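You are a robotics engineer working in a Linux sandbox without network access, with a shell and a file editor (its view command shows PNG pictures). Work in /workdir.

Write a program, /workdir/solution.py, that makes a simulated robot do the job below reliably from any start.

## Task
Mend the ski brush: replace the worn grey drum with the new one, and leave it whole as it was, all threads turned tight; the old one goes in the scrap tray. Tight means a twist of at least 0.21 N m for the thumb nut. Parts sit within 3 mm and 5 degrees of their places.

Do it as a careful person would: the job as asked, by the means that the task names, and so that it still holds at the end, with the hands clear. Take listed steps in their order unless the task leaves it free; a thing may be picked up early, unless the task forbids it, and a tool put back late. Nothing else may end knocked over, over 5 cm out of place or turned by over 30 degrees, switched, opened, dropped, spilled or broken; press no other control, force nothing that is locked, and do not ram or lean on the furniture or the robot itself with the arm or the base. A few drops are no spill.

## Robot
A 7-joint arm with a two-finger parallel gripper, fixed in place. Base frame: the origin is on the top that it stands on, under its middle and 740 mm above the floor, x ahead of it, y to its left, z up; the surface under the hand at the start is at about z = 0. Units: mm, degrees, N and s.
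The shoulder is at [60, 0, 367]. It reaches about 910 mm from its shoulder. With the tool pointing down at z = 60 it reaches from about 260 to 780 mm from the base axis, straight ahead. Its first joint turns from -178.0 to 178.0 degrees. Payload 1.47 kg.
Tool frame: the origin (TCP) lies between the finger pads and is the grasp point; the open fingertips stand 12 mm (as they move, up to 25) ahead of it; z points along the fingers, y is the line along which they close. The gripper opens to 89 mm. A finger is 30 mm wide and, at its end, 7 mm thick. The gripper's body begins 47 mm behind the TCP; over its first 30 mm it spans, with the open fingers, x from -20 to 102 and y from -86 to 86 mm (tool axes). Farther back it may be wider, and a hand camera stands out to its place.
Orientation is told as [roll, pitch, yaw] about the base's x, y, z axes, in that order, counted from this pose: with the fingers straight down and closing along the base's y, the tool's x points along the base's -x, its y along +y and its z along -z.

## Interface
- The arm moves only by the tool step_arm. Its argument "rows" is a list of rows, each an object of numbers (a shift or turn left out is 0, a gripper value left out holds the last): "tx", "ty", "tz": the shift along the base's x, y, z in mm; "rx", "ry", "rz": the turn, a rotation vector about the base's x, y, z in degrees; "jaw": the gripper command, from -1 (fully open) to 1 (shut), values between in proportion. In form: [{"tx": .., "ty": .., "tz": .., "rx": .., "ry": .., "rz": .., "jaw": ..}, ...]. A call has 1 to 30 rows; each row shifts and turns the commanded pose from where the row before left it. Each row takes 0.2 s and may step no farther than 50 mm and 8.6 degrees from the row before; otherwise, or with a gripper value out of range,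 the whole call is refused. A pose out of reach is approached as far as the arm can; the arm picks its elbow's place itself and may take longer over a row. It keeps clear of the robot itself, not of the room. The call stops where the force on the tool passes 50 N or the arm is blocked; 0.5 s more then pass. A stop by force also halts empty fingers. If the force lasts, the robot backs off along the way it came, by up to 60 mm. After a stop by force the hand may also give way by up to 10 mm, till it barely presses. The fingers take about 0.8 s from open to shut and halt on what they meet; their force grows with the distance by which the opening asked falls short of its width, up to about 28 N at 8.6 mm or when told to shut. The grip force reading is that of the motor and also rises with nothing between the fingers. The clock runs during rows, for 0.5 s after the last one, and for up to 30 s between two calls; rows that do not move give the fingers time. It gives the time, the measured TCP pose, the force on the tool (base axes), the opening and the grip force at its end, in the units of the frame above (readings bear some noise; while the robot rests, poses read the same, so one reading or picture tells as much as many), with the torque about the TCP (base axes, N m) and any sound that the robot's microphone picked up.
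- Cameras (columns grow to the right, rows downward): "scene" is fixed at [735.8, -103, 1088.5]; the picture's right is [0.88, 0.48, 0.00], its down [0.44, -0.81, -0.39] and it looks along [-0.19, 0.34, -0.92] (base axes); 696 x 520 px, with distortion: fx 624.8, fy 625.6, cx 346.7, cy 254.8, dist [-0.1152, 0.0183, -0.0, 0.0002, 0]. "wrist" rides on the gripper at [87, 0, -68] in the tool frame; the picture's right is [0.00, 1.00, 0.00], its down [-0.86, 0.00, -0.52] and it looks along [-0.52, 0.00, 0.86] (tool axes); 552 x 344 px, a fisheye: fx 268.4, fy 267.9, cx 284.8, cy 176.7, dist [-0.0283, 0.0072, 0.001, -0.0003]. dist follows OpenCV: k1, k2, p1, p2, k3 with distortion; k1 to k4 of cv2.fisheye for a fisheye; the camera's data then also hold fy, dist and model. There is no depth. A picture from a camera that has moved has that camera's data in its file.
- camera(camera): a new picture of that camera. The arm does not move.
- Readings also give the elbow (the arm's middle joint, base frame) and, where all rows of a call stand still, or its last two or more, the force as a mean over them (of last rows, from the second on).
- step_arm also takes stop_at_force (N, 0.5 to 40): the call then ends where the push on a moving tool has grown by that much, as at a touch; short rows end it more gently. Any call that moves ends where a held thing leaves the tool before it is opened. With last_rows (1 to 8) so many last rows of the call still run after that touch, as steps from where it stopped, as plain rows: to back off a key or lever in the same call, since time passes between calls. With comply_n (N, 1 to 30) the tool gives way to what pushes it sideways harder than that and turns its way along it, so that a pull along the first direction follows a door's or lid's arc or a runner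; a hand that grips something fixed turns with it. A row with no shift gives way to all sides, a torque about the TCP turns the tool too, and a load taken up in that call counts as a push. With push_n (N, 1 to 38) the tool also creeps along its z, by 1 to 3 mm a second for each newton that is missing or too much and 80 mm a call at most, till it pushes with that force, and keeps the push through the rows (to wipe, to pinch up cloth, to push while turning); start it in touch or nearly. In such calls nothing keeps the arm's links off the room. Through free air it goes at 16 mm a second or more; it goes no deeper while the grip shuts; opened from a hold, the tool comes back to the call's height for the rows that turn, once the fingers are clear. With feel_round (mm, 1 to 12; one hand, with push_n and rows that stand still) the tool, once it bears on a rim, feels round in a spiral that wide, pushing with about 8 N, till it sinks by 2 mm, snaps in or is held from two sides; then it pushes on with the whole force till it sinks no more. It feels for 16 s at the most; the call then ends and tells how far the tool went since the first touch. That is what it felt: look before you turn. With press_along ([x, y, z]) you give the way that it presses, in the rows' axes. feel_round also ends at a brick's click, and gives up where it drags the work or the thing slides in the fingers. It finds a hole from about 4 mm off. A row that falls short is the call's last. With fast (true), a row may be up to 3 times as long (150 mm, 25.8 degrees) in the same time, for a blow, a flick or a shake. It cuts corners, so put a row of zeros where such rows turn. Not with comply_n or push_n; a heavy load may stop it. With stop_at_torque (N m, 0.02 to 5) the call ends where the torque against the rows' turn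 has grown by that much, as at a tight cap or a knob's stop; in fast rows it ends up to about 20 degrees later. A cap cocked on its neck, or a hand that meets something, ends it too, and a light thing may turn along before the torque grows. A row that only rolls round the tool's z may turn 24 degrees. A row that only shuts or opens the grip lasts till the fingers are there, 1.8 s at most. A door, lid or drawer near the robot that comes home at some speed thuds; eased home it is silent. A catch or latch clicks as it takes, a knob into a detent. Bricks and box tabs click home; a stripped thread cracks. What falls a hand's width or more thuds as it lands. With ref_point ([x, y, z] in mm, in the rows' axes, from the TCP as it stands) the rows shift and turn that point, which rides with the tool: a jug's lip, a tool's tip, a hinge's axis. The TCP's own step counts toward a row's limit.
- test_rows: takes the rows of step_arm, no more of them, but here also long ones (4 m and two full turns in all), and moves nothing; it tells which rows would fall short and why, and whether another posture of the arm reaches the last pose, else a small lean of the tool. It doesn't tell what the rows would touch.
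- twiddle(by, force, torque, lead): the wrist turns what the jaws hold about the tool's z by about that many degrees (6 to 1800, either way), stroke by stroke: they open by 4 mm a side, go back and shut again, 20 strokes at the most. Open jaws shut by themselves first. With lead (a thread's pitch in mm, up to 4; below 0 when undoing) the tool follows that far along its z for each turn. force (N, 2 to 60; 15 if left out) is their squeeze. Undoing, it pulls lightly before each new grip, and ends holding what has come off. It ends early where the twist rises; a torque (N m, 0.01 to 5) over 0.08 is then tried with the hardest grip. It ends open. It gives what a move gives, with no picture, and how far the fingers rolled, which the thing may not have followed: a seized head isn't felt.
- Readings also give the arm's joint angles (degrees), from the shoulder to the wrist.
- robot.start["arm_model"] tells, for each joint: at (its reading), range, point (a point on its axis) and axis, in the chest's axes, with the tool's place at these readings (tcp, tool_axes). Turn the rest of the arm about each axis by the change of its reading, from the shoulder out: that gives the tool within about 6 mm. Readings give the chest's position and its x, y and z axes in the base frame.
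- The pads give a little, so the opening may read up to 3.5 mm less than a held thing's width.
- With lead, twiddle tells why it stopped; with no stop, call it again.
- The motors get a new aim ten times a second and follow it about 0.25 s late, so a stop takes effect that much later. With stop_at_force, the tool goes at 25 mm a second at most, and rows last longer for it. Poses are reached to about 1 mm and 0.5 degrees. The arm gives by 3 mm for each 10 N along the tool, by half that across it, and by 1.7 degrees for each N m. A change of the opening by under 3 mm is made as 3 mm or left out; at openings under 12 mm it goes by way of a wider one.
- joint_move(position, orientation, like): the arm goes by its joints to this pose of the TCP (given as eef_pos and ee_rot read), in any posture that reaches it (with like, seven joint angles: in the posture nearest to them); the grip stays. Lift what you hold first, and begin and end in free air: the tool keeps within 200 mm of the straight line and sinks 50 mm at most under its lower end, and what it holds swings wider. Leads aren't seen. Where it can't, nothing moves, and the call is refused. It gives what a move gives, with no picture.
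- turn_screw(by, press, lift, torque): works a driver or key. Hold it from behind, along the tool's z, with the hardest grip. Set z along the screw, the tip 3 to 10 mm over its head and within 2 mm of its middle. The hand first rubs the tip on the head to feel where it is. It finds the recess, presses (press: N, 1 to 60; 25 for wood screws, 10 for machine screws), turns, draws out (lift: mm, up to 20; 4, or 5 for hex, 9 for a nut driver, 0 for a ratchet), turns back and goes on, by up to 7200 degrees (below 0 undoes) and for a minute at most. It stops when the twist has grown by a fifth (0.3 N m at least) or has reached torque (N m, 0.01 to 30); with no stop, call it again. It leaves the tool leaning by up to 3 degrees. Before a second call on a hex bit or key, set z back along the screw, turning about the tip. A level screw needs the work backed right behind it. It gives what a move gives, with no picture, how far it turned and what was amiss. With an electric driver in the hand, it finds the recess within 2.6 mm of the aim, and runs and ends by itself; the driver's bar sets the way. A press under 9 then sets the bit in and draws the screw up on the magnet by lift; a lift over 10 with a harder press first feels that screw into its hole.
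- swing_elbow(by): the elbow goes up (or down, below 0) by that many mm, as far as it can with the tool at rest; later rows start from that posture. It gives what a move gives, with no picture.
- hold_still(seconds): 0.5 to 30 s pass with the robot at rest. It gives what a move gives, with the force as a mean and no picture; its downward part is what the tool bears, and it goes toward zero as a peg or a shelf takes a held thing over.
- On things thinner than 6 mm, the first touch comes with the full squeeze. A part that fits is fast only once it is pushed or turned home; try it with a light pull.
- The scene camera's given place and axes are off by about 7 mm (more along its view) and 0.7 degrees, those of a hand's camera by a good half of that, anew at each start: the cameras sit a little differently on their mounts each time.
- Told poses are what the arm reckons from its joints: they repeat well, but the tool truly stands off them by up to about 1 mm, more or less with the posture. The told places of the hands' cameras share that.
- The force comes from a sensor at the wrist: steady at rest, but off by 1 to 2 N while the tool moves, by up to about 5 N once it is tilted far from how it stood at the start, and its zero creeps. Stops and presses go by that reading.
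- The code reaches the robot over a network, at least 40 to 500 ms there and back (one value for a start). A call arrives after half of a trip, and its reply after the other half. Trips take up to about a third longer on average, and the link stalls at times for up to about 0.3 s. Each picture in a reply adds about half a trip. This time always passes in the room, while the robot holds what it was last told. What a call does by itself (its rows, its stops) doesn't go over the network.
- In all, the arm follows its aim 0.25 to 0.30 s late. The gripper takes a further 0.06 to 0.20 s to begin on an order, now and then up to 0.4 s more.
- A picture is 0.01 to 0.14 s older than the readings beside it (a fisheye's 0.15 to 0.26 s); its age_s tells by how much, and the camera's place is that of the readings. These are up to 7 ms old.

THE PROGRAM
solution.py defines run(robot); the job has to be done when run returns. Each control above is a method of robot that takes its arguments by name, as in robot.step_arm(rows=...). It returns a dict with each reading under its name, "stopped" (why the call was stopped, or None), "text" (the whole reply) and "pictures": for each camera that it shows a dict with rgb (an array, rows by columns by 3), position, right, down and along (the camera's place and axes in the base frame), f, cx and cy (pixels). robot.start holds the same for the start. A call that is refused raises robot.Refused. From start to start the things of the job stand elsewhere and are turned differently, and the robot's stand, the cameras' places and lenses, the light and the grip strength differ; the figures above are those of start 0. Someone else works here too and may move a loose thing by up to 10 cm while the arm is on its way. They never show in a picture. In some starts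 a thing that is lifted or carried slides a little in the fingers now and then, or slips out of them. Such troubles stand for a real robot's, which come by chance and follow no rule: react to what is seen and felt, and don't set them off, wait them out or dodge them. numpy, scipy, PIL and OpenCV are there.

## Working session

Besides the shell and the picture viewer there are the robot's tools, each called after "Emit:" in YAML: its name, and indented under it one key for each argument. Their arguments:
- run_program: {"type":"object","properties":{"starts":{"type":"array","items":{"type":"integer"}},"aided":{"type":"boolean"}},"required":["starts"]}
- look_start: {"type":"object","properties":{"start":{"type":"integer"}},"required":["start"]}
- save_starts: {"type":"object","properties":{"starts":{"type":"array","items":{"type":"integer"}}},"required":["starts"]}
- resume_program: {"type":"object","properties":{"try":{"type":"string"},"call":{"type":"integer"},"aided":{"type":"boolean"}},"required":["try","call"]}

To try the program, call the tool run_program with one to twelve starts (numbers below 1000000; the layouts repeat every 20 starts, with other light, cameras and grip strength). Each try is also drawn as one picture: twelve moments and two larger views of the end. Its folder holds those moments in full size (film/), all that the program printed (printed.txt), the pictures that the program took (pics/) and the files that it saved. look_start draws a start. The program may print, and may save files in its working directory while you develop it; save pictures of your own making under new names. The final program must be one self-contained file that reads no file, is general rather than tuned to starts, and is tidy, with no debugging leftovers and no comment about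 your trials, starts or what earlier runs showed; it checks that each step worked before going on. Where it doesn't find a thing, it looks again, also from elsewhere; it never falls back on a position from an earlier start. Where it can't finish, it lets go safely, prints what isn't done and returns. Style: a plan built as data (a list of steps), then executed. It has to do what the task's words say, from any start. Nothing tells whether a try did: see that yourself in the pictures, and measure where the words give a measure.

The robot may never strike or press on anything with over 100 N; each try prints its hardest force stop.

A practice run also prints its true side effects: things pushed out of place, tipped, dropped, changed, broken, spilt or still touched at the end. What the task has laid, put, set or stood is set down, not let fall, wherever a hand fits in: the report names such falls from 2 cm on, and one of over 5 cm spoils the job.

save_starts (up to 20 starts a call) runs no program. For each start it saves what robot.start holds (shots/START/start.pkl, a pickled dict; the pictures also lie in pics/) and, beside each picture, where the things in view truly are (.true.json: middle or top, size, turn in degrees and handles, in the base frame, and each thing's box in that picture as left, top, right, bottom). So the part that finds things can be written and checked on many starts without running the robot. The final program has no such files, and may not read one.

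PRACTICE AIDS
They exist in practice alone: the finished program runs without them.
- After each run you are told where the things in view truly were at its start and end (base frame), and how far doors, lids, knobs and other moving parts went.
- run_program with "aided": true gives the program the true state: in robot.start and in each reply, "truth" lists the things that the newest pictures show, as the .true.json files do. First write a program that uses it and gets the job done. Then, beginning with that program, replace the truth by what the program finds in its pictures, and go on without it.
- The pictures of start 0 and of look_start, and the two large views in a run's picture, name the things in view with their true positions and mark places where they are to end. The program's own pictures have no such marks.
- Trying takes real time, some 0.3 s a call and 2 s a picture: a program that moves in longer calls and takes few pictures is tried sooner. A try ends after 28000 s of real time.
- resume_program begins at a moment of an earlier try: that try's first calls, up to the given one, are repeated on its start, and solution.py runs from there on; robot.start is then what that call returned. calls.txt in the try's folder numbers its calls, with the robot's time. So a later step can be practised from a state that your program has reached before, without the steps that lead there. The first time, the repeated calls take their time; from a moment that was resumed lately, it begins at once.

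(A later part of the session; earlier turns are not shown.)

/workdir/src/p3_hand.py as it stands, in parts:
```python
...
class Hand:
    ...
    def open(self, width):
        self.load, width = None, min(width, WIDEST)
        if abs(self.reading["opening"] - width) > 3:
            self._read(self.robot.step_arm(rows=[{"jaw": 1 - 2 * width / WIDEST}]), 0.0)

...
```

```bash
cd /workdir && cat src/p5_job.py; cat src/dev.py; cat build.sh lg.sh
```

```text
# ---------------------------------------------------------------- the job

OVERVIEW = 400.0        # height of the TCP for a look over the bench
TURNS = range(60, 301, 10)
STROKE = (30.0, 330.0)  # the hand's turns between which the wrist rolls the nut
LEAST_HOLD = 31.0       # height of the TCP at which a slanted hand just clears the bench


class Job:
    def __init__(self, robot):
        self.robot, self.hand, self.room = robot, Hand(robot), None
        self.mount = np.zeros(6)
        self.seated = {OLD, WHITE, GRIP, NUT}
        self.corner = None      # heading of a corner of the shaft's hexagon, once known

    # ------------------------------------------------------------ looking

    def look(self):
        self.hand.rest()
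        return View(self.robot.camera(camera="wrist")["pictures"]["wrist"], self.mount)

    def look_from_scene(self):
        return View(self.robot.camera(camera="scene")["pictures"]["scene"])

    def brush_guesses(self):
        """Places where a brush seems to stand: first in the start's pictures, then looking round."""
        for picture in self.robot.start["pictures"].values():
            yield from find_brushes(View(picture))
        for heading in (0, 45, 90, -45, -90):
            self.hand.unfold(Pose(450 * level(heading) + OVERVIEW * UP, heading + 180))
            yield from find_brushes(self.look()) + find_brushes(self.look_from_scene())

    def overviews(self, point):
        """Pictures of the bench round a point, from high up and from all sides."""
        for turn in (320, 225, 135, 40):
            self.travel(facing(at_height(point, OVERVIEW), bearing(point) + turn))
            yield self.look()

    def survey(self, _):
        """Find the brush, calibrate the hand camera on its nut, and map the bench."""
        self.mount, self.room = np.zeros(6), None
        for guess in self.brush_guesses():
            self.hand.unfold(Pose(guess + OVERVIEW * UP, bearing(guess) + 320))
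            hole = find_nut_hole(self.look(), guess)
            views = list(self.overviews(guess if hole is None else hole))
            holes = [find_nut_hole(view, guess) for view in views]
            if any(hole is not None for hole in holes):
                break
        else:
            raise Trouble("the brush is not to be found")
        over = at_height(np.mean([hole for hole in holes if hole is not None], axis=0), TALL + 10)
        for turn, ahead in ((70, 0), (125, 50), (180, 0), (235, 50), (290, 50)):
            self.travel(facing(over + ahead * level(bearing(over) + turn), bearing(over) + turn))
            views.append(self.look())
            holes.append(find_nut_hole(views[-1], over))
        sightings = [(view, hole) for view, hole in zip(views, holes) if hole is not None]
        mount, hole, miss = calibrate(sightings)
        if len(sightings) < 4 or miss > 2.0:
            raise Trouble("the looks at the nut do not agree")
        for view in views:
            view.remount(mount)
        brush = at_height(hole, 0)
        tray = first(find_tray(view) for view in views)
        drums = (find_part(view, NEW, brush, view.open_field()) for view in views)
        drum = first(d for d in drums if d and d.corner is not None)
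        if not (tray and drum):
            raise Trouble("the tray or the new drum is not in sight")
        rests = {part: resting(part, brush, part.seat) for part in self.seated}
        self.mount, self.room = mount, Room(brush, tray, {**rests, NEW: drum}, views)

    def spot(self, part, view, near):
        self.room.tray = find_tray(view, self.room.tray.middle) or self.room.tray
        return find_part(view, part, near, self.room.unexplained(view, part))

    def examine(self, part, point):
        """The part's rest near a point, from close looks on two sides that agree; None if it is not there."""
        start = np.clip(self.hand.pose.turn % 180, 60, 120) + 180 * (self.hand.pose.turn > 180)
        seen, misses = [], 0
        for turn in start + np.array([0, 180, 90, 0, 180, 90]) * np.sign(180 - start):
            yaw = bearing(point) + turn
            pose = facing(at_height(point + 45 * level(yaw), 130), yaw)
            pose = pose.at(max(pose.point[2], self.room.lowest(pose)))
            if not self.hand.reaches([pose]):
                continue
            self.travel(pose)
            rest = self.spot(part, self.look(), point)
            if rest is None:
                misses += 1
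                if misses > len(seen) + 1:
                    return None
                continue
            point = rest.middle
            for other in seen[::-1]:
                if rest.agrees(other):
                    return rest.mean(other)
            seen.append(rest)
        return seen[-1] if seen else None

    def part_guesses(self, part):
        """Places where a part may be: where it was last, then where wider looks show it."""
        near = self.room.rests[part].middle
        yield near
        round_brush = [self.room.brush + 180 * level(bearing(self.room.brush) + a) for a in (90, 270)]
        for view in chain([self.look_from_scene()], *map(self.overviews, [self.room.brush, *round_brush])):
            rest = self.spot(part, view, near)
            if rest:
                yield rest.middle

    def find(self, part):
        """How a part rests now, on the shaft or on the bench."""
        rests = self.room.rests
        if part in self.seated:
            return rests[part]
        if apart(rests[part].middle, self.room.brush) < BASE_RADIUS:
            top = self.feel_stack(part.seat + part.height / 2)
            if top:
                rests[part] = resting(part, self.room.brush, top - part.height)
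                return rests[part]
        rest = first(self.examine(part, guess) for guess in self.part_guesses(part))
        if not rest:
            raise Trouble(f"the {part.name} is not to be found")
        rests[part] = rest
        return rest

    def feel_stack(self, lowest):
        """The height of the top of what is on the shaft, by fingers astride it; None if it is under lowest."""
        tips = 28.3
        self.hand.open(20.0)
        pose = self.at_shaft(lowest + tips, SLANT)
        self.travel(pose.at(SHAFT_TIP + GRIP.height + tips))
        touched = self.hand.feel(lowest + tips, 6.0, 5.0)
        top = self.hand.point[2] - tips if touched else None
        self.hand.move([pose.at(SHAFT_TIP + tips + 20)])
        return top

    def in_seat(self, part):
        top = self.feel_stack(part.seat + part.height / 2)
        return top is not None and top < part.seat + part.height + 3

    # ------------------------------------------------------------ choosing poses and going there

    def travel(self, goal):
        """Go to a pose, no higher on the way than is needed to pass over things."""
        path = [self.hand.pose] + self.hand.pose.steps_to(goal, 30.0, 7.0)
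        if self.room:
            needs = ndimage.maximum_filter1d([self.room.lowest(pose, self.hand.load) for pose in path], 3)
            needs = np.maximum(needs, [pose.point[2] for pose in path])
            heights = np.minimum(np.maximum.accumulate(needs), np.maximum.accumulate(needs[::-1])[::-1])
            path = [pose.at(z) for pose, z in zip(path, heights)] + [goal]
        self.hand.move(path)

    def best(self, poses, but, least=8.0):
        """The roomiest and handiest of these poses that the arm reaches, or None."""
        now = self.hand.pose

        def cost(entry):
            gap, pose = entry
            strain = abs(np.sin(np.radians(pose.tilt))) * np.cos(np.radians(pose.turn)) ** 2
            return 12 * strain + 0.03 * abs(pose.turn - now.turn) - min(gap, 40)

        ranked = sorted(((self.room.gap(pose, but), pose) for pose in poses), key=cost)
        clear = [pose for gap, pose in ranked if gap >= least and 20 < pose.turn < 340]
        return first(pose for pose in clear[:12] if self.hand.reaches([pose.at(pose.point[2] + 120), pose]))

    def approach(self, point, tilt, but, least=8.0):
        return self.best([Pose(point, bearing(point) + turn, tilt) for turn in TURNS], but, least)

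    def at_shaft(self, z, tilt, yaws=None):
        point = at_height(self.room.brush, z)
        yaws = bearing(point) + np.array(TURNS) if yaws is None else yaws
        pose = self.best([facing(point, yaw, tilt) for yaw in yaws], SHAFT, -20.0)
        if not pose:
            raise Trouble("the hand has no room at the shaft")
        return pose

    def parking(self, part, z, tilt):
        """A pose that sets a part down on a free piece of bench."""
        points = [self.room.brush + r * level(a) + z * UP for r in (130, 170, 210, 250) for a in range(0, 360, 12)]
        points = [point for point in points if 330 < apart(point, (0, 0)) < 620]
        points.sort(key=lambda p: 0.2 * apart(p, self.room.brush) + 0.05 * apart(p, self.hand.point)
                    - min(self.room.space(p, part), 115))
        pose = first(self.approach(point, tilt, part, 20.0) for point in points[:15])
        if not pose:
            raise Trouble(f"there is no room to set the {part.name} down")
        return pose

    # ------------------------------------------------------------ handling parts

    def grasp(self, part, rest, pose, widths=None):
        """Lower the open fingers round a part and shut them."""
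        self.hand.open(WIDEST if widths else 2 * part.radius + 30)
        self.travel(pose.at(rest.top(part) + 40))
        if not self.room.on_shaft(rest.middle):
            view = self.look()
            if view.share(view.yellow if part is NUT else ~view.wood, rest.body(part)) < 0.45:
                raise Trouble(f"the {part.name} is no longer where it was seen")
        if self.hand.feel(pose.point[2], 6.0, 5.0) and self.hand.point[2] > pose.point[2] + 4:
            raise Trouble(f"the fingers met something over the {part.name}")
        self.hand.shut_on(part, *(widths or (part.width - 5, part.width + 3)))
        self.seated.discard(part)

    def lift(self, part):
        """Draw the held part straight up, off the shaft if it is on it."""
        on_shaft = self.room.on_shaft(self.hand.point)
        clear = max(SHAFT_TIP + part.hold + 5, self.hand.point[2] + 15) if on_shaft else self.hand.point[2] + 15
        if self.hand.feel(clear, 18.0, 5.0):
            self.release(part, resting(part, self.hand.point, self.hand.point[2] - part.hold))
            raise Trouble(f"the {part.name} is caught")

    def release(self, part, rest):
        self.room.rests[part] = rest
        self.hand.open(self.hand.gripped + 24)
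        self.hand.move([self.hand.pose.at(max(rest.top(part), self.hand.point[2]) + 40)])

    def set_down(self, part, pose, floor=0.0):
        """Lower the held part till it bears on the bench or the tray, and let go."""
        self.travel(pose.at(pose.point[2] + SLIDE + 5))
        if not self.hand.feel(pose.point[2] - 12, 5.0, 3.0):
            raise Trouble(f"nothing bears the {part.name}")
        self.release(part, resting(part, pose.point, floor))

    def park(self, part):
        pose = self.parking(part, part.hold, part.tilt)
        self.set_down(part, pose)
        return pose

    def grasp_anyhow(self, part, rest):
        """Take a part from straight above, however it rests."""
        point = at_height(rest.middle, max(rest.middle[2] + 6, rest.top(part) - 18, NUT.hold))
        across = [facing(point, rest.heading + a) for a in (0, 180)] if rest.lean % 180 else []
        pose = self.best(across, part, 0.0) or self.approach(point, 0.0, part, -40.0)
        if not pose:
            raise Trouble(f"the {part.name} is out of reach")
        self.grasp(part, rest, pose, (12.0, 75.0))
        self.lift(part)
        return pose

    def stand_up(self, part, rest):
        """Take a lying part with a slanted hand and swing it upright; False if there is no room for that."""
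        holds = {}
        for heading in [rest.heading] if part is GRIP else [rest.heading, rest.heading + 180]:
            axis = turned(heading, rest.lean)[:, 2]
            point = rest.middle + (part.hold + 6 * (part is GRIP) - 3 * (part is NUT) - part.height / 2) * axis
            point[2] = max(point[2], LEAST_HOLD + rest.bottom(part))
            for yaw, tilt, final in ((heading, 45 - rest.lean, 45), (heading + 180, 45, 45 - rest.lean)):
                holds[facing(point, yaw, tilt)] = final
        pose = self.best(holds, part, 5.0)
        if pose:
            self.grasp(part, rest, pose)
            self.lift(part)
            self.set_down(part, self.parking(part, max(part.hold, LEAST_HOLD), holds[pose]))
        return bool(pose)

    def fetch(self, part, rest=None):
        """Get a part into the fingers, upright and at its usual hold; its rest and the hand's pose."""
        for _ in range(5):
            rest = rest or self.find(part)
            z = rest.bottom(part) + part.hold
            if self.room.on_shaft(rest.middle):
                pose = self.at_shaft(z, part.tilt)
            else:
                pose = rest.lean == 0 and self.approach(at_height(rest.middle, z), part.tilt, part)
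            if pose:
                self.grasp(part, rest, pose)
                return rest, pose
            if not (rest.lean and self.stand_up(part, rest)):
                self.set_down(part, self.parking(part, self.grasp_anyhow(part, rest).point[2], 0.0))
            rest = None
        raise Trouble(f"the {part.name} does not stand free")

    def lower(self, part, seat):
        """Lower the held part down the shaft, feeling for the way in; the height of its foot, had it not slid."""
        hand, goal = self.hand, seat + part.hold - 6
        yaw, twists, searches = hand.pose.yaw, [7, -7, 14, -14, 21, -21, 28, -28], 2
        while hand.feel(goal, 10.0, 3.0 if part is NUT else 5.0):
            if hand.point[2] - part.hold > SHAFT_TIP - 4 and searches:
                searches -= 1
                hand.feel_round()
                continue
            if seat + 3 < hand.point[2] - part.hold < THREAD_START:
                hand.feel(goal, 24.0, 3.0)
            if hand.point[2] - part.hold < min(seat + SLIDE + 2, SHAFT_TIP - 4):
                break
            if not (part.hexagon and twists and hand.point[2] - part.hold < THREAD_START):
                raise Trouble(f"the {part.name} does not go down the shaft")
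            hand.move([hand.pose.at(max(hand.point[2], HEXAGON_TOP + part.hold) + 3)])
            hand.move([replace(hand.pose, yaw=yaw + twists.pop(0))])
        return hand.point[2] - part.hold

    def carry_to_shaft(self, part, seat, yaws=None):
        self.lift(part)
        pose = self.at_shaft(seat + part.hold, part.tilt, yaws)
        self.travel(pose.at(SHAFT_TIP + part.hold + SLIDE))

    def on_thread(self):
        """Whether the held nut resists a light pull."""
        pose, before = self.hand.pose, self.hand.rest()
        self.hand.move([pose.at(pose.point[2] + 4)])
        after = self.hand.rest()
        self.hand.move([pose])
        return after[2] - min(before[2], 0) < -3.0 and after[2] - before[2] < -3.0

    def regrip(self, turn):
        """Let go of the nut, roll the hand to this turn and take it again; the empty hand's twist reading."""
        self.hand.open(NUT.width + 13)
        self.hand.roll(turn - self.hand.pose.turn)
        self.hand.move([replace(self.hand.pose, point=at_height(self.room.brush, self.hand.point[2]), tilt=0.0)])
        idle = self.hand.twist
        self.hand.shut_on(NUT, NUT.width - 5, NUT.width + 3)
        return idle

    def tighten(self):
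        """Turn the nut on by small steps; whether its twist came to read well over the mark."""
        idle = self.regrip(270.0)
        for _ in range(40):
            self.hand.roll(-2.0)
            if self.hand.twist - idle > 1.7 * TIGHT:
                return True
        return False

    def recover(self):
        """After trouble: note where a part fell, or set down what is still held."""
        hand, part = self.hand, self.hand.load
        if part and hand.holding:
            self.lift(part)
            self.park(part)
        elif part:
            self.room.rests[part] = resting(part, hand.point)
        hand.open(WIDEST)
        if self.room:
            hand.move([hand.pose.at(max(hand.point[2] + 10, self.room.lowest(hand.pose)))])

    # ------------------------------------------------------------ the steps

    def unscrew(self, nut):
        rest, _ = self.fetch(nut)
        if self.room.on_shaft(rest.middle):
            for _ in range(14):
                self.hand.roll(STROKE[1] - self.hand.pose.turn, lead=PITCH)
                if not self.on_thread():
                    break
                self.regrip(STROKE[0])
        self.lift(nut)
        self.park(nut)

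    def take_off(self, part):
        rest = self.find(part)
        if rest.lean == 0 and self.room.space(rest.middle, part) > 70:
            return
        was_seated = part in self.seated
        _, taken = self.fetch(part, rest)
        self.lift(part)
        parked = self.park(part)
        if part.hexagon and was_seated:
            corner = self.find(part).corner
            self.corner = None if corner is None else corner - parked.yaw + taken.yaw

    def scrap(self, part):
        """Set the part in the tray, unless a look shows that it is there."""
        for _ in range(4):
            rest = self.find(part)
            if self.room.tray.holds(rest.middle):
                return
            if self.room.on_shaft(rest.middle):
                _, pose = self.fetch(part, rest)
                self.lift(part)
                z = part.hold
            else:
                pose = self.grasp_anyhow(part, rest)
                z = pose.point[2]
            self.set_down(part, self.over_tray(part, z + TRAY_FLOOR, pose.tilt), TRAY_FLOOR)
        raise Trouble(f"the {part.name} is not in the tray")

    def over_tray(self, part, z, tilt):
        """Carry the held part over the tray and see that the tray is still there; the pose to set it down in."""
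        for _ in range(3):
            tray = self.room.tray
            pose = self.approach(at_height(tray.middle, z), tilt, part, -10.0)
            if not pose:
                raise Trouble("the hand has no room at the tray")
            self.travel(pose.at(z + 110))
            self.room.tray = find_tray(self.look(), tray.middle) or tray
            if apart(self.room.tray.middle, tray.middle) < 15:
                return pose
        raise Trouble("the tray does not keep its place")

    def put_on(self, part):
        rest, pose = self.fetch(part)
        if not self.room.on_shaft(rest.middle):
            keyed = part.hexagon and self.corner is not None and rest.corner is not None
            yaws = pose.yaw + self.corner - rest.corner + np.arange(0, 360, 60) if keyed else None
            self.carry_to_shaft(part, part.seat, yaws)
        foot = self.lower(part, part.seat)
        if part.hexagon and rest.corner is not None:
            self.corner = rest.corner + self.hand.pose.yaw - pose.yaw
        self.release(part, resting(part, self.room.brush, part.seat))
        if abs(foot - part.seat) > 3 and not self.in_seat(part):
            raise Trouble(f"the {part.name} is not in its seat")
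        self.seated.add(part)

    def screw_on(self, nut):
        rest, _ = self.fetch(nut)
        if not self.room.on_shaft(rest.middle):
            self.carry_to_shaft(nut, THREAD_START, [bearing(self.room.brush) + STROKE[1]])
            self.lower(nut, THREAD_START)
            self.hand.move([self.hand.pose.at(self.hand.point[2] - 1)])
        for stroke in range(14):
            if self.hand.roll(STROKE[0] - self.hand.pose.turn, 15.0, PITCH, stop_at_torque=0.1) and self.tighten():
                break
            if stroke == 1 and not self.on_thread():
                raise Trouble("the thread does not take the nut")
            self.regrip(STROKE[1])
        else:
            raise Trouble("the nut does not come tight")
        self.release(nut, resting(nut, self.room.brush, nut.seat))
        if not self.in_seat(nut):
            self.unscrew(nut)
            raise Trouble("the nut came tight before it was down")
        self.seated.add(nut)

    def withdraw(self, _):
        self.hand.open(WIDEST)
        self.travel(replace(self.hand.pose, tilt=0.0).at(OVERVIEW))


def first(candidates):
    return next((c for c in candidates if c), None)


PLAN = [
    ("find the brush, the tray and the new drum", Job.survey, None),
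    ("unscrew the thumb nut", Job.unscrew, NUT),
    ("take off the grip", Job.take_off, GRIP),
    ("take off the white drum", Job.take_off, WHITE),
    ("put the worn drum in the scrap tray", Job.scrap, OLD),
    ("put on the new drum", Job.put_on, NEW),
    ("put on the white drum", Job.put_on, WHITE),
    ("put on the grip", Job.put_on, GRIP),
    ("screw the thumb nut on tight", Job.screw_on, NUT),
    ("see that the worn drum is still in the tray", Job.scrap, OLD),
    ("take the hand away", Job.withdraw, None),
]
ATTEMPTS = 7


def run(robot):
    job = Job(robot)
    for index, (words, step, part) in enumerate(PLAN):
        for attempt in range(ATTEMPTS):
            try:
                if attempt:
                    job.recover()
                step(job, part)
                break
            except (Trouble, robot.Refused) as trouble:
                print(f"{words}: {trouble}")
        else:
            with suppress(Trouble, robot.Refused):
                job.recover()
                job.withdraw(None)
            print("Not done:", "; ".join(words for words, _, _ in PLAN[index:]))
            return
    print("The brush is mended and the worn drum is in the scrap tray.")


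# ================================================================ development harness (not in the final file)
import sys as _sys, time as _time, pickle as _pickle, traceback as _tb, functools as _ft
np.set_printoptions(precision=1, suppress=True, linewidth=220)
_real_run = run
_NAMES = {'thumb nut': 'nut', 'brush grip': 'grip', 'white nylon drum': 'white', 'worn grey drum': 'old', 'new drum': 'new'}
_LOG = open('log.txt', 'w')
_S = dict(n=0, depth=0, t=0, pic=0)
def _log(*a): print('  ' * _S['depth'], *a, file=_LOG, flush=True)
def _truth(r):
    return ' '.join(f"{_NAMES[t['name']]}{t['centre']}y{t.get('yaw')}t{t.get('tilt')}" for t in r.get('truth') or [] if t['name'] in _NAMES)
class _Proxy:
    def __init__(s, rb): s._rb = rb; s.start = rb.start; s.Refused = rb.Refused
    def __getattr__(s, name):
        def call(**k):
            _S['n'] += 1
            try: r = getattr(s._rb, name)(**k)
            except s.Refused as e:
                _log('#', _S['n'], name, 'REFUSED', e, k); raise
            o = {a: b for a, b in k.items() if a != 'rows'}
            if 'rows' in k: o['n'] = len(k['rows'])
            if name == 'camera':
                _S['pic'] += 1; _log('#', _S['n'], 'camera', k['camera'], 'pic', _S['pic'], _truth(r))
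            elif name == 'test_rows':
                if 'would fall short' in r['text']: _log('#', _S['n'], 'test', r['text'][:200])
            else:
                _S['t'] = r['time_s']
                _log('#', _S['n'], name[:5], o, 't', r['time_s'], r['eef_pos'], r['ee_rot'], 'F', r['wrist_force'], 'Mz', r['moment'][2], 'op', r['opening'], 'J', [round(j) for j in r['joint angles']], (r['stopped'] or '')[:110])
                if 'feel_round' in k: _log(r['text'])
                if 'sound' in r['text'] or 'heard' in r['text']: _log('   SOUND', [l for l in r['text'].split('\n') if 'sound' in l or 'heard' in l])
            return r
        return call
def _fmt(x):
    if isinstance(x, Part): return x.name
    if isinstance(x, Pose): return f'Pose({x.point} d{x.turn:.0f} t{x.tilt:.0f})'
    if isinstance(x, Rest): return f'Rest({x.middle} l{x.lean} h{x.heading:.0f} c{x.corner if x.corner is None else round(x.corner, 1)})'
    if isinstance(x, tuple): return '(' + ', '.join(map(_fmt, x)) + ')'
    if isinstance(x, (View, Job)): return ''
    if isinstance(x, float): return f'{x:.1f}'
    return str(x)[:80]
def _trace(f, quiet=False):
    @_ft.wraps(f)
    def g(*a, **k):
        if not quiet: _log('>', f.__name__, *map(_fmt, a))
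        _S['depth'] += 1
        try: r = f(*a, **k)
        except Exception as e:
            _S['depth'] -= 1; _log('<!', f.__name__, repr(e)); raise
        _S['depth'] -= 1
        if r is not None or quiet: _log('<', f.__name__, _fmt(r))
        return r
    return g
for _n in ('find', 'examine', 'feel_stack', 'grasp', 'lift', 'release', 'set_down', 'grasp_anyhow', 'stand_up', 'lower', 'recover', 'over_tray', 'carry_to_shaft'):
    if hasattr(Job, _n): setattr(Job, _n, _trace(getattr(Job, _n)))
for _n in ('tighten', 'spot', 'on_thread', 'parking', 'at_shaft'):
    if hasattr(Job, _n): setattr(Job, _n, _trace(getattr(Job, _n), True))
calibrate = _trace(calibrate, True)
_PARTS = {p.name: p for p in (OLD, NEW, WHITE, GRIP, NUT)}
def _dump(job, name):
    if not job.room: return
    room = dict(job.room.__dict__); room['rests'] = {p.name: r.__dict__ for p, r in room['rests'].items()}; room['tray'] = room['tray'].__dict__
    _pickle.dump(dict(room=room, mount=job.mount, seated=[p.name for p in job.seated], corner=job.corner, point=job.hand.point, axes=job.hand.axes, n=_S['n']), open(name, 'wb'))
def _load(robot, name):
    d = _pickle.load(open(name, 'rb')); job = Job(robot); job.mount = d['mount']; job.corner = d['corner']; job.seated = {_PARTS[n] for n in d['seated']}
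    job.hand.point, job.hand.axes = d['point'], d['axes']; job.room = Room.__new__(Room); job.room.__dict__.update(d['room'])
    job.room.rests = {_PARTS[n]: Rest(**r) for n, r in d['room']['rests'].items()}; job.room.tray = Tray(**d['room']['tray']); _S['n'] = d['n']
    return job
def _saving(k, f):
    def g(job, part):
        if ('saved', k) not in _S: _S['saved', k] = 1; _dump(job, f'state{k}.pkl'); _log('STEP', k, 'after call', _S['n'])
        return f(job, part)
    return g
PLAN[:] = [(w, _saving(k, _trace(s)), p) for k, (w, s, p) in enumerate(PLAN)]
def run(robot):
    t0 = _time.process_time()
    try: _real_run(_Proxy(robot))
    except Exception:
        _log(_tb.format_exc()); print('CRASH', _tb.format_exc()[-400:])
    print('t', _S['t'], 'calls', _S['n'], 'pics', _S['pic'], 'cpu', round(_time.process_time() - t0))
#!/bin/bash
cd /workdir; cat src/p[1-9]_*.py > core.py
case "$1" in final) cp core.py solution.py;; *) cat core.py src/dev.py "$@" > solution.py;; esac
python -c "import ast;ast.parse(open('solution.py').read())"; wc -l core.py
#!/bin/bash
# usage: lg.sh run_dir from_regex to_regex
awk -v a="$2" -v b="$3" '$0~a{f=1} f&&$0~b&&n>0{exit} f{print;n++}' $1/log.txt | grep -v "hold_\|^[a-z]" | sed -e 's/ J \[.*\] / /; s/step_ //; s/stopped in row/STOP/; s/the force on the tool changed.*/force/; s/the torque grew.*/torque/; s/stop_at_//; s/^ *//' -e "s/'//g" | cut -c1-${4:-170}
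```

```bash
cd /workdir && ls runs/012_start4 runs/012_start4/pics | head -100; grep -n "camera" runs/012_start4/log.txt | cut -c1-260 | sed -n 8,30p
```

```text
runs/012_start4:
calls.txt
film
film.png
log.txt
pics
printed.txt
solution.py
state1.pkl
state10.pkl
state2.pkl
state3.pkl
state4.pkl
state5.pkl
state6.pkl
state7.pkl
state8.pkl
state9.pkl

runs/012_start4/pics:
000_scene.json
000_scene.png
000_wrist.json
000_wrist.png
003_wrist.json
003_wrist.png
007_wrist.json
007_wrist.png
011_wrist.json
011_wrist.png
014_wrist.json
014_wrist.png
018_wrist.json
018_wrist.png
022_wrist.json
022_wrist.png
026_wrist.json
026_wrist.png
030_wrist.json
030_wrist.png
033_wrist.json
033_wrist.png
037_wrist.json
037_wrist.png
146_wrist.json
146_wrist.png
151_wrist.json
151_wrist.png
152_scene.json
152_scene.png
156_wrist.json
156_wrist.png
161_wrist.json
161_wrist.png
166_wrist.json
166_wrist.png
178_wrist.json
178_wrist.png
183_wrist.json
183_wrist.png
188_wrist.json
188_wrist.png
201_wrist.json
201_wrist.png
206_wrist.json
206_wrist.png
211_wrist.json
211_wrist.png
249_wrist.json
249_wrist.png
253_wrist.json
253_wrist.png
265_wrist.json
265_wrist.png
274_wrist.json
274_wrist.png
278_wrist.json
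278_wrist.png
283_wrist.json
283_wrist.png
287_wrist.json
287_wrist.png
292_wrist.json
292_wrist.png
307_wrist.json
307_wrist.png
311_wrist.json
311_wrist.png
316_wrist.json
316_wrist.png
328_wrist.json
328_wrist.png
332_wrist.json
332_wrist.png
337_wrist.json
337_wrist.png
350_wrist.json
350_wrist.png
355_wrist.json
355_wrist.png
26:   # 24 camera wrist pic 8 new[283.0, 172.0, 21.0]y-175.0t0 white[380.0, 270.0, 103.0]y0.0t0 grip[380.0, 270.0, 150.0]y0.0t0 nut[380.0, 270.0, 185.0]y0.0t0 old[380.0, 270.0, 61.0]y0.0t0
29:   # 27 camera wrist pic 9 new[283.0, 172.0, 21.0]y-175.0t0 white[380.0, 270.0, 103.0]y0.0t0 grip[380.0, 270.0, 150.0]y0.0t0 nut[380.0, 270.0, 185.0]y0.0t0 old[380.0, 270.0, 61.0]y0.0t0
32:   # 30 camera wrist pic 10 new[283.0, 172.0, 21.0]y-175.0t0 white[380.0, 270.0, 103.0]y0.0t0 grip[380.0, 270.0, 150.0]y0.0t0 nut[380.0, 270.0, 185.0]y0.0t0 old[380.0, 270.0, 61.0]y0.0t0
144:       # 118 camera wrist pic 11 new[283.0, 172.0, 21.0]y-175.0t0 white[380.0, 270.0, 103.0]y0.0t0 grip[380.0, 270.0, 150.0]y0.0t0 nut[716.0, 156.0, 9.0]y-130.0t180 old[380.0, 270.0, 61.0]y0.0t0
148:       # 122 camera wrist pic 12 new[283.0, 172.0, 21.0]y-175.0t0 white[380.0, 270.0, 103.0]y0.0t0 grip[380.0, 270.0, 150.0]y0.0t0 nut[716.0, 156.0, 9.0]y-130.0t180 old[380.0, 270.0, 61.0]y0.0t0
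150:     # 123 camera scene pic 13 new[283.0, 172.0, 21.0]y-175.0t0 white[380.0, 270.0, 103.0]y0.0t0 grip[380.0, 270.0, 150.0]y0.0t0 nut[716.0, 156.0, 9.0]y-130.0t180 old[380.0, 270.0, 61.0]y0.0t0
155:       # 127 camera wrist pic 14 new[283.0, 172.0, 21.0]y-175.0t0 white[380.0, 270.0, 103.0]y0.0t0 grip[380.0, 270.0, 150.0]y0.0t0 nut[716.0, 156.0, 9.0]y-130.0t180 old[380.0, 270.0, 61.0]y0.0t0
159:       # 131 camera wrist pic 15 nut[716.0, 156.0, 9.0]y-130.0t180
167:     # 136 camera wrist pic 16 nut[716.0, 156.0, 9.0]y-130.0t180
185:       # 147 camera wrist pic 17 
189:       # 151 camera wrist pic 18 
197:     # 156 camera wrist pic 19 
216:       # 168 camera wrist pic 20 
220:       # 172 camera wrist pic 21 
228:     # 177 camera wrist pic 22 
282:       # 211 camera wrist pic 23 new[283.0, 172.0, 21.0]y-175.0t0 white[255.0, 486.0, 21.0]y28.0t0 grip[433.0, 108.0, 26.0]y-5.0t0 nut[536.0, 201.0, 9.0]y-125.0t180 old[380.0, 270.0, 61.0]y0.0t0
286:       # 215 camera wrist pic 24 new[283.0, 172.0, 21.0]y-175.0t0 white[255.0, 486.0, 21.0]y28.0t0 nut[536.0, 201.0, 9.0]y-125.0t180
306:     # 226 camera wrist pic 25 white[255.0, 486.0, 21.0]y28.0t0 nut[536.0, 201.0, 9.0]y-125.0t180 old[146.0, 304.0, 135.0]y6.0t0
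318:       # 234 camera wrist pic 26 new[283.0, 172.0, 21.0]y-175.0t0 white[255.0, 486.0, 21.0]y28.0t0 nut[536.0, 201.0, 9.0]y-125.0t180 old[146.0, 305.0, 25.0]y6.0t0
322:       # 238 camera wrist pic 27 new[283.0, 172.0, 21.0]y-175.0t0 white[255.0, 486.0, 21.0]y28.0t0 grip[433.0, 108.0, 26.0]y-5.0t0 nut[536.0, 201.0, 9.0]y-125.0t180 old[146.0, 305.0, 25.0]y6.0t0
332:       # 242 camera wrist pic 28 new[283.0, 172.0, 21.0]y-175.0t0 grip[433.0, 108.0, 26.0]y-5.0t0 nut[536.0, 201.0, 9.0]y-125.0t180 old[146.0, 305.0, 25.0]y6.0t0
336:       # 246 camera wrist pic 29 new[283.0, 172.0, 21.0]y-175.0t0 white[255.0, 486.0, 21.0]y28.0t0 grip[433.0, 108.0, 26.0]y-5.0t0 nut[536.0, 201.0, 9.0]y-125.0t180 old[146.0, 305.0, 25.0]y6.0t0
344:     # 251 camera wrist pic 30 new[283.0, 172.0, 21.0]y-175.0t0 white[255.0, 486.0, 21.0]y28.0t0 grip[433.0, 108.0, 26.0]y-5.0t0 nut[536.0, 201.0, 9.0]y-125.0t180 old[146.0, 305.0, 25.0]y6.0t0
```

```bash
cd /workdir && ./lg.sh runs/012_start4 "STEP 1 " "STEP 2 " 200 | sed -n 1,140p
```

```text
STEP 1 after call 30
> unscrew  thumb nut
> find  thumb nut
< find Rest([379.6 269.7 185. ] l0.0 h0 cNone)
< at_shaft Pose([379.6 269.7 203. ] d300 t0)
> grasp  thumb nut Rest([379.6 269.7 185. ] l0.0 h0 cNone) Pose([379.6 269.7 203. ] d300 t0)
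# 32 {n: 1} t 44.6 [422.7, 244.9, 280.1] [-0.1, 0.2, -30.0] F [-0.1, 0.0, 0.0] Mz 0.0 op 62.1 
# 33 {n: 3} t 45.9 [379.8, 269.6, 234.0] [-0.2, 0.0, -20.1] F [-0.2, 0.0, -0.1] Mz 0.0 op 62.1 
# 34 {force: 6.0, n: 7} t 48.1 [379.7, 269.8, 202.4] [-0.3, 0.1, -19.7] F [0.0, 0.0, 0.0] Mz 0.0 op 62.1 
# 35 {n: 2} t 49.6 [379.4, 269.8, 203.1] [-0.1, 0.1, -19.6] F [-0.5, -0.6, 1.7] Mz 0.04 op 31.2 
# 36 {n: 2} t 50.8 [379.4, 269.6, 203.2] [-0.2, 0.2, 10.4] F [0.2, -0.3, 0.3] Mz 0.0 op 31.2 
# 38 {n: 1} t 52.9 [379.4, 269.6, 203.2] [-0.2, 0.2, 10.2] F [4.0, 3.5, -9.1] Mz 0.03 op 31.2 
# 40 {n: 1} t 55.1 [379.4, 269.6, 203.2] [-0.3, 0.1, 10.2] F [0.9, 1.2, 0.0] Mz 0.02 op 31.2 
< on_thread True
# 41 {n: 1} t 56.4 [379.7, 269.9, 203.4] [0.1, -0.1, 10.2] F [0.0, 0.1, 0.1] Mz 0.0 op 44.5 
# 42 {n: 16} t 60.4 [379.8, 269.7, 203.5] [-0.2, 0.1, 70.1] F [-0.1, 0.0, -0.1] Mz 0.0 op 44.5 
# 43 {n: 2} t 61.9 [379.7, 269.5, 203.4] [-0.2, 0.1, 70.3] F [0.0, -0.1, 0.1] Mz 0.03 op 31.2 
# 44 {n: 16} t 65.9 [379.5, 269.6, 204.6] [-0.2, 0.0, 10.2] F [0.4, 0.4, 0.0] Mz 0.0 op 31.2 
# 46 {n: 1} t 68.0 [379.4, 269.6, 204.6] [0.0, 0.0, 10.2] F [3.7, 3.7, -8.8] Mz 0.02 op 31.2 
# 48 {n: 1} t 70.2 [379.4, 269.6, 204.7] [0.0, 0.0, 10.1] F [0.2, 0.8, -0.1] Mz 0.02 op 31.2 
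< on_thread True
# 49 {n: 1} t 71.5 [379.4, 269.5, 204.6] [-0.1, 0.0, 10.1] F [-0.1, 0.1, -0.1] Mz -0.01 op 44.5 
# 50 {n: 15} t 75.5 [379.5, 269.4, 204.6] [-0.1, 0.1, 70.1] F [0.0, 0.0, 0.0] Mz -0.01 op 44.5 
# 51 {n: 2} t 77.0 [379.6, 269.4, 204.6] [-0.1, 0.1, 70.2] F [0.7, -0.1, 0.1] Mz 0.0 op 31.2 
# 52 {n: 16} t 81.0 [379.4, 269.7, 205.6] [0.0, 0.2, 10.0] F [-0.2, -0.1, 0.3] Mz 0.01 op 31.2 
# 54 {n: 1} t 83.1 [379.4, 269.7, 205.6] [0.0, 0.1, 9.9] F [3.8, 3.0, -9.1] Mz 0.01 op 31.2 
# 56 {n: 1} t 85.3 [379.4, 269.7, 205.6] [0.0, 0.1, 9.9] F [-0.2, -0.1, -0.4] Mz 0.03 op 31.2 
< on_thread True
# 57 {n: 1} t 86.6 [379.4, 269.7, 205.6] [0.1, 0.1, 10.1] F [-0.3, 0.0, 0.0] Mz 0.0 op 44.5 
# 58 {n: 15} t 90.4 [379.4, 269.7, 206.0] [0.0, 0.0, 70.1] F [-0.2, 0.0, 0.0] Mz 0.0 op 44.5 
# 59 {n: 2} t 91.9 [379.6, 269.6, 206.1] [0.0, -0.1, 70.3] F [0.7, -0.2, -0.1] Mz 0.0 op 31.2 
# 60 {n: 16} t 95.8 [379.7, 269.6, 207.2] [0.0, 0.0, 10.2] F [-0.2, 0.1, 0.2] Mz -0.02 op 31.2 
# 62 {n: 1} t 98.0 [379.7, 269.6, 207.2] [0.1, 0.0, 10.2] F [3.6, 2.8, -8.9] Mz 0.03 op 31.2 
# 64 {n: 1} t 100.1 [379.8, 269.6, 207.2] [0.1, 0.0, 10.1] F [-0.3, -0.1, -0.2] Mz 0.02 op 31.2 
< on_thread True
# 65 {n: 1} t 101.3 [379.8, 269.6, 207.2] [0.1, 0.0, 10.1] F [-0.2, 0.0, 0.0] Mz 0.0 op 44.0 
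# 66 {n: 16} t 105.2 [379.7, 269.9, 207.2] [0.1, 0.0, 70.0] F [-0.3, 0.2, -0.1] Mz 0.01 op 44.0 
# 67 {n: 2} t 107.3 [379.9, 269.8, 207.3] [0.0, 0.0, 70.2] F [1.5, -0.6, 0.2] Mz 0.0 op 31.2 
# 68 {n: 16} t 111.3 [379.9, 269.8, 208.3] [0.0, 0.0, 10.1] F [-0.2, 0.1, 0.0] Mz 0.0 op 31.2 
# 70 {n: 1} t 113.4 [379.9, 269.7, 208.3] [0.1, 0.0, 10.0] F [3.4, 2.9, -9.1] Mz 0.04 op 31.2 
# 72 {n: 1} t 115.6 [379.9, 269.7, 208.3] [0.2, 0.0, 10.0] F [-0.5, -0.1, -0.5] Mz 0.03 op 31.2 
< on_thread True
# 73 {n: 1} t 116.9 [379.9, 269.8, 208.3] [0.2, 0.0, 10.0] F [-0.3, 0.1, -0.3] Mz 0.0 op 44.0 
# 74 {n: 15} t 120.7 [379.5, 269.6, 208.4] [0.0, 0.2, 70.0] F [-0.2, 0.0, -0.1] Mz 0.0 op 44.0 
# 75 {n: 2} t 122.2 [379.7, 269.6, 208.5] [0.0, 0.2, 70.1] F [0.1, 0.0, 0.2] Mz 0.02 op 31.2 
# 76 {n: 16} t 126.2 [379.6, 269.6, 209.6] [-0.1, 0.2, 10.4] F [-0.1, 0.8, 0.9] Mz 0.01 op 31.2 
# 78 {n: 1} t 128.3 [379.5, 269.6, 209.6] [0.0, 0.1, 10.2] F [3.2, 3.0, -7.5] Mz -0.02 op 31.2 
# 80 {n: 1} t 130.4 [379.5, 269.6, 209.6] [0.0, 0.1, 10.3] F [-0.3, 0.3, -0.3] Mz 0.02 op 31.2 
< on_thread True
# 81 {n: 1} t 131.8 [379.5, 269.6, 209.6] [0.0, 0.1, 10.3] F [-0.2, 0.1, 0.1] Mz 0.0 op 44.0 
# 82 {n: 16} t 135.8 [379.6, 269.4, 210.0] [0.0, 0.0, 70.1] F [-0.2, 0.0, 0.0] Mz -0.01 op 44.0 
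# 83 {n: 2} t 137.6 [379.7, 269.3, 210.0] [0.0, 0.0, 70.1] F [0.5, -0.3, 0.2] Mz 0.0 op 31.2 
# 84 {n: 16} t 141.5 [379.5, 269.7, 211.0] [0.0, 0.0, 10.4] F [-0.1, 0.0, 0.2] Mz -0.03 op 31.2 
# 86 {n: 1} t 143.7 [379.5, 269.7, 211.1] [0.1, 0.0, 10.3] F [3.7, 2.9, -9.0] Mz 0.04 op 31.2 
# 88 {n: 1} t 145.8 [379.5, 269.7, 211.1] [0.1, 0.0, 10.3] F [-0.2, -0.1, -0.2] Mz 0.03 op 31.2 
< on_thread True
# 89 {n: 1} t 147.2 [379.5, 269.7, 211.0] [0.1, 0.0, 10.3] F [-0.2, 0.1, 0.0] Mz 0.01 op 44.0 
# 90 {n: 16} t 151.1 [379.8, 269.4, 210.7] [0.1, -0.1, 70.0] F [-0.3, 0.0, -0.1] Mz 0.0 op 44.0 
# 91 {n: 2} t 152.7 [379.8, 269.4, 210.7] [0.1, -0.1, 70.1] F [-0.5, 0.1, 0.2] Mz 0.0 op 31.2 
# 92 {n: 16} t 156.6 [379.7, 269.7, 211.7] [0.2, 0.2, 10.2] F [-0.7, 0.0, 0.4] Mz -0.04 op 30.7 
# 94 {n: 1} t 158.8 [379.7, 269.6, 211.8] [0.2, 0.1, 10.3] F [3.6, 2.9, -8.8] Mz 0.02 op 30.7 
# 96 {n: 1} t 160.9 [379.7, 269.7, 211.7] [0.2, 0.1, 10.3] F [0.6, 0.8, -2.6] Mz 0.0 op 30.7 
< on_thread True
# 97 {n: 1} t 162.3 [379.7, 269.7, 212.9] [0.2, 0.1, 10.3] F [-0.2, 0.1, 0.1] Mz 0.0 op 44.0 
# 98 {n: 16} t 166.2 [379.7, 269.7, 212.2] [0.1, 0.1, 70.0] F [-0.2, 0.1, 0.1] Mz -0.01 op 44.0 
# 99 {n: 2} t 167.8 [379.9, 269.7, 212.3] [0.1, 0.1, 70.2] F [0.5, -0.3, 0.3] Mz -0.01 op 30.7 
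# 100 {n: 16} t 171.8 [379.7, 269.8, 213.7] [0.1, 0.1, 10.3] F [-0.3, 0.2, 0.2] Mz 0.01 op 30.7 
# 102 {n: 1} t 173.9 [379.6, 269.5, 217.7] [0.1, 0.1, 10.2] F [-0.2, 0.0, -0.1] Mz -0.01 op 30.7 
# 104 {n: 1} t 176.1 [379.8, 269.8, 212.4] [0.1, 0.1, 10.3] F [0.3, 0.4, -1.8] Mz -0.01 op 30.7 
< on_thread False
> lift  thumb nut
# 105 {force: 18.0, n: 3} t 177.4 [381.9, 271.0, 218.7] [0.2, -0.3, 10.2] F [-0.6, -0.4, 9.1] Mz 0.0 op 30.7 STOP 3: force
> release  thumb nut Rest([379.8 269.8 200.7] l0.0 h0 cNone)
# 106 {n: 1} t 179.4 [382.0, 271.0, 218.7] [0.2, -0.4, 10.2] F [-0.2, 0.1, 0.1] Mz 0.01 op 55.2 
SOUND [heard: thud]
# 107 {n: 1} t 180.3 [378.8, 269.8, 252.8] [0.0, -0.1, 10.2] F [-0.2, 0.3, 0.4] Mz -0.01 op 55.2 
<! lift Trouble(the thumb nut is caught)
<! unscrew Trouble(the thumb nut is caught)
> recover 
# 108 {n: 1} t 181.9 [379.0, 269.8, 252.8] [0.0, -0.1, 10.2] F [-0.2, 0.0, 0.2] Mz 0.0 op 88.8 
# 109 {n: 1} t 182.8 [379.5, 270.0, 262.9] [0.0, -0.1, 10.2] F [-0.4, 0.1, 0.0] Mz 0.0 op 88.8 
> unscrew  thumb nut
> find  thumb nut
> feel_stack  185.0
# 110 {n: 1} t 184.6 [379.2, 269.9, 262.6] [0.0, 0.0, 10.2] F [-0.3, 0.1, 0.1] Mz 0.0 op 19.5 
< at_shaft Pose([379.6 269.7 213.3] d280 t42)
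# 112 {n: 10} t 187.7 [379.8, 269.8, 267.4] [0.0, -42.0, -40.1] F [-0.4, 0.4, -0.2] Mz -0.03 op 19.5 
# 113 {force: 6.0, n: 12} t 190.8 [379.4, 269.2, 208.8] [-0.1, -42.1, -40.0] F [-0.3, 0.3, 0.2] Mz -0.03 op 19.5 
# 114 {n: 1} t 191.8 [379.9, 270.0, 236.5] [0.0, -42.1, -40.0] F [-0.3, 0.5, 0.2] Mz -0.04 op 19.5 
> examine  thumb nut [379.8 269.8 200.7]
# 116 {n: 9} t 194.5 [414.1, 241.1, 166.6] [0.2, -0.2, -39.8] F [-0.2, 0.1, 0.2] Mz 0.0 op 19.5 
# 118 camera wrist pic 11 new[283.0, 172.0, 21.0]y-175.0t0 white[380.0, 270.0, 103.0]y0.0t0 grip[380.0, 270.0, 150.0]y0.0t0 nut[716.0, 156.0, 9.0]y-130.0t180 old[380.0, 270.0, 61.0]y0.0t0
< spot None
# 120 {n: 30} t 203.1 [345.0, 298.5, 166.8] [0.1, -0.1, 140.5] F [-0.4, 0.2, 0.3] Mz 0.0 op 19.5 
# 122 camera wrist pic 12 new[283.0, 172.0, 21.0]y-175.0t0 white[380.0, 270.0, 103.0]y0.0t0 grip[380.0, 270.0, 150.0]y0.0t0 nut[716.0, 156.0, 9.0]y-130.0t180 old[380.0, 270.0, 61.0]y0.0t0
< spot None
# 123 camera scene pic 13 new[283.0, 172.0, 21.0]y-175.0t0 white[380.0, 270.0, 103.0]y0.0t0 grip[380.0, 270.0, 150.0]y0.0t0 nut[716.0, 156.0, 9.0]y-130.0t180 old[380.0, 270.0, 61.0]y0.0t0
< spot Rest([717.3 139.7   9. ] l0.0 h0 c-6.2)
> examine  thumb nut [717.3 139.7   9. ]
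# 125 {n: 16} t 209.5 [705.5, 183.0, 126.9] [0.3, -0.1, 105.9] F [-0.2, 0.4, 0.3] Mz 0.01 op 19.5 
# 127 camera wrist pic 14 new[283.0, 172.0, 21.0]y-175.0t0 white[380.0, 270.0, 103.0]y0.0t0 grip[380.0, 270.0, 150.0]y0.0t0 nut[716.0, 156.0, 9.0]y-130.0t180 old[380.0, 270.0, 61.0]y0.0t0
< spot Rest([715.5 156.3   9. ] l0.0 h0 c11.3)
# 129 {n: 26} t 217.3 [728.5, 113.0, 126.4] [-0.1, -0.1, -72.6] F [-0.3, -0.1, -0.1] Mz -0.01 op 19.5 
# 131 camera wrist pic 15 nut[716.0, 156.0, 9.0]y-130.0t180
< spot Rest([715.5 156.1   9. ] l0.0 h0 c-4.3)
< examine Rest([715.5 156.2   9. ] l0.0 h0 c3.5)
< find Rest([715.5 156.2   9. ] l0.0 h0 c3.5)
> grasp  thumb nut Rest([715.5 156.2   9. ] l0.0 h0 c3.5) Pose([715.5 156.2  27. ] d280 t0)
# 133 {n: 1} t 220.8 [728.6, 113.1, 126.9] [0.0, -0.2, -72.8] F [-0.3, 0.1, 0.1] Mz 0.0 op 61.1 
# 134 {n: 4} t 222.4 [715.2, 156.3, 54.9] [-0.3, -0.1, -66.8] F [-0.3, 0.1, 0.2] Mz 0.0 op 61.1 
# 136 camera wrist pic 16 nut[716.0, 156.0, 9.0]y-130.0t180
# 137 {force: 6.0, n: 7} t 226.0 [715.7, 155.6, 24.8] [-0.2, 0.0, -66.8] F [0.0, 0.2, 0.1] Mz -0.01 op 61.1 
# 138 {n: 2} t 227.6 [715.7, 155.8, 24.6] [-0.2, 0.0, -66.4] F [0.1, 0.1, 0.6] Mz -0.01 op 32.0 
> lift  thumb nut
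# 139 {force: 18.0, n: 3} t 228.9 [715.4, 156.1, 39.1] [-0.2, 0.0, -66.4] F [-0.2, 0.0, -0.1] Mz -0.02 op 32.0 
< parking Pose([534.9 200.6  27. ] d280 t0)
> set_down  thumb nut Pose([534.9 200.6  27. ] d280 t0)
# 141 {n: 8} t 230.9 [628.5, 176.6, 59.4] [0.1, -0.2, -61.9] F [-0.1, 0.1, 0.2] Mz 0.0 op 0.0 STOP 5: the held thing left the tool; the commanded pose is now the measured one
<! set_down Trouble(the thumb nut slipped out of the fingers)
<! unscrew Trouble(the thumb nut slipped out of the fingers)
> recover 
# 142 {n: 1} t 232.8 [628.5, 176.7, 59.1] [0.0, 0.0, -61.8] F [-0.2, 0.1, 0.2] Mz 0.0 op 88.8 
# 143 {n: 1} t 233.8 [627.9, 176.9, 69.5] [0.0, 0.0, -61.8] F [-0.3, 0.1, 0.1] Mz -0.01 op 88.8 
> unscrew  thumb nut
> find  thumb nut
> examine  thumb nut [628.5 176.6   9. ]
# 145 {n: 3} t 235.4 [649.1, 137.6, 130.8] [0.0, 0.1, -61.8] F [-0.4, 0.2, 0.0] Mz -0.01 op 88.8 
# 147 camera wrist pic 17 
< spot Rest([710.1 156.1   9. ] l0.0 h0 c12.5)
# 149 {n: 27} t 243.4 [691.5, 197.4, 130.0] [0.2, 0.0, 114.2] F [-0.2, 0.1, 0.2] Mz 0.0 op 88.8 
# 151 camera wrist pic 18 
< spot Rest([710.2 156.6   9. ] l0.0 h0 c-5.1)
< examine Rest([710.2 156.4   9. ] l0.0 h0 c3.7)
< find Rest([710.2 156.4   9. ] l0.0 h0 c3.7)
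> grasp  thumb nut Rest([710.2 156.4   9. ] l0.0 h0 c3.7) Pose([710.2 156.4  27. ] d100 t0)
# 153 {n: 1} t 246.6 [691.6, 197.3, 129.9] [0.2, 0.0, 114.4] F [0.0, 0.2, 0.1] Mz -0.01 op 62.1 
# 154 {n: 4} t 248.2 [710.5, 155.8, 57.9] [-0.2, 0.2, 113.5] F [-0.2, 0.1, 0.1] Mz 0.0 op 62.1 
# 156 camera wrist pic 19 
# 157 {force: 6.0, n: 7} t 251.8 [710.2, 156.6, 26.7] [-0.2, 0.2, 113.5] F [-0.3, 0.1, 0.1] Mz 0.01 op 62.1 
# 158 {n: 2} t 253.9 [710.3, 156.7, 27.0] [0.1, -0.1, 113.5] F [-0.1, 0.0, 0.1] Mz -0.02 op 30.7 
```

```bash
cd /workdir && cat mont.py; python - <<'E'
from PIL import Image
import glob
ims=[]
for f in ['012_start4/pics/156_wrist.png','012_start4/pics/161_wrist.png','012_start4/pics/166_wrist.png']:
    ims.append(Image.open('runs/'+f))
import os
print(sorted(os.listdir('runs/012_start2/pics')))
W=Image.new('RGB',(552*3,344))
for i,im in enumerate(ims): W.paste(im,(552*i,0))
W.save('v/a.png')
E
grep -n "camera" runs/012_start2/log.txt | cut -c1-60,200-300 | tail -12; grep -n "camera" runs/012_start2/calls.txt | tail -12 | cut -c1-100
```

```text
import sys, pickle, numpy as np, cv2
from PIL import Image
# usage: mont.py out cols scale files...
out, cols, sc = sys.argv[1], int(sys.argv[2]), float(sys.argv[3])
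ims = []
for f in sys.argv[4:]:
    im = list(pickle.load(open(f, 'rb'))['pictures'].values())[0]['rgb'] if f.endswith('pkl') else np.array(Image.open(f).convert('RGB'))
    im = cv2.resize(im, None, fx=sc, fy=sc, interpolation=cv2.INTER_CUBIC if sc > 1 else cv2.INTER_AREA)
    cv2.putText(im, f.split('/')[-1][:-4], (3, 14), 0, 0.5, (0, 255, 255), 1)
    ims.append(im)
h = max(i.shape[0] for i in ims); w = max(i.shape[1] for i in ims)
M = np.zeros((h * ((len(ims) + cols - 1) // cols), w * cols, 3), np.uint8)
for k, i in enumerate(ims): M[k // cols * h:k // cols * h + i.shape[0], k % cols * w:k % cols * w + i.shape[1]] = i
Image.fromarray(M).save(out)
['000_scene.json', '000_scene.png', '000_wrist.json', '000_wrist.png', '003_wrist.json', '003_wrist.png', '007_wrist.json', '007_wrist.png', '010_wrist.json', '010_wrist.png', '014_wrist.json', '014_wrist.png', '018_wrist.json', '018_wrist.png', '021_wrist.json', '021_wrist.png', '025_wrist.json', '025_wrist.png', '028_wrist.json', '028_wrist.png', '032_wrist.json', '032_wrist.png', '035_wrist.json', '035_wrist.png', '165_wrist.json', '165_wrist.png', '170_wrist.json', '170_wrist.png', '182_wrist.json', '182_wrist.png', '191_wrist.json', '191_wrist.png', '196_wrist.json', '196_wrist.png', '200_wrist.json', '200_wrist.png', '205_wrist.json', '205_wrist.png', '210_wrist.json', '210_wrist.png', '224_wrist.json', '224_wrist.png', '229_wrist.json', '229_wrist.png', '234_wrist.json', '234_wrist.png', '241_wrist.json', '241_wrist.png', '245_wrist.json', '245_wrist.png', '252_wrist.json', '252_wrist.png', '265_wrist.json', '265_wrist.png', '269_wrist.json', '269_wrist.png', '275_wrist.json', '275_wrist.png', '287_wrist.json', '287_wrist.png', '292_wrist.json', '292_wrist.png', '297_wrist.json', '297_wrist.png', '368_wrist.json', '368_wrist.png',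 '372_wrist.json', '372_wrist.png']
269:     # 199 camera wrist pic 21 new[480.0, 270.0, 61.0]y-
280:       # 205 camera wrist pic 22 new[480.0, 270.0, 61.0]
284:       # 209 camera wrist pic 23 new[480.0, 270.0, 61.0]
293:     # 215 camera wrist pic 24 new[480.0, 270.0, 61.0]y-
313:       # 227 camera wrist pic 25 new[480.0, 270.0, 61.0]0
317:       # 231 camera wrist pic 26 new[480.0, 270.0, 61.0]0
325:     # 236 camera wrist pic 27 new[480.0, 270.0, 61.0]y-
345:       # 248 camera wrist pic 28 new[480.0, 270.0, 61.0]t0
349:       # 252 camera wrist pic 29 new[480.0, 270.0, 61.0]t0
357:     # 257 camera wrist pic 30 new[480.0, 270.0, 61.0]y-
435:       # 323 camera wrist pic 31 new[480.0, 270.0, 61.0]0t0
439:       # 327 camera wrist pic 32 new[480.0, 270.0, 61.0]0t0
199:199 336.8 s camera
205:205 342.0 s camera
209:209 350.1 s camera
215:215 361.6 s camera
227:227 384.0 s camera
231:231 392.9 s camera
236:236 398.4 s camera
248:248 419.3 s camera
252:252 426.5 s camera
257:257 430.5 s camera
323:323 570.5 s camera
327:327 579.6 s camera
```

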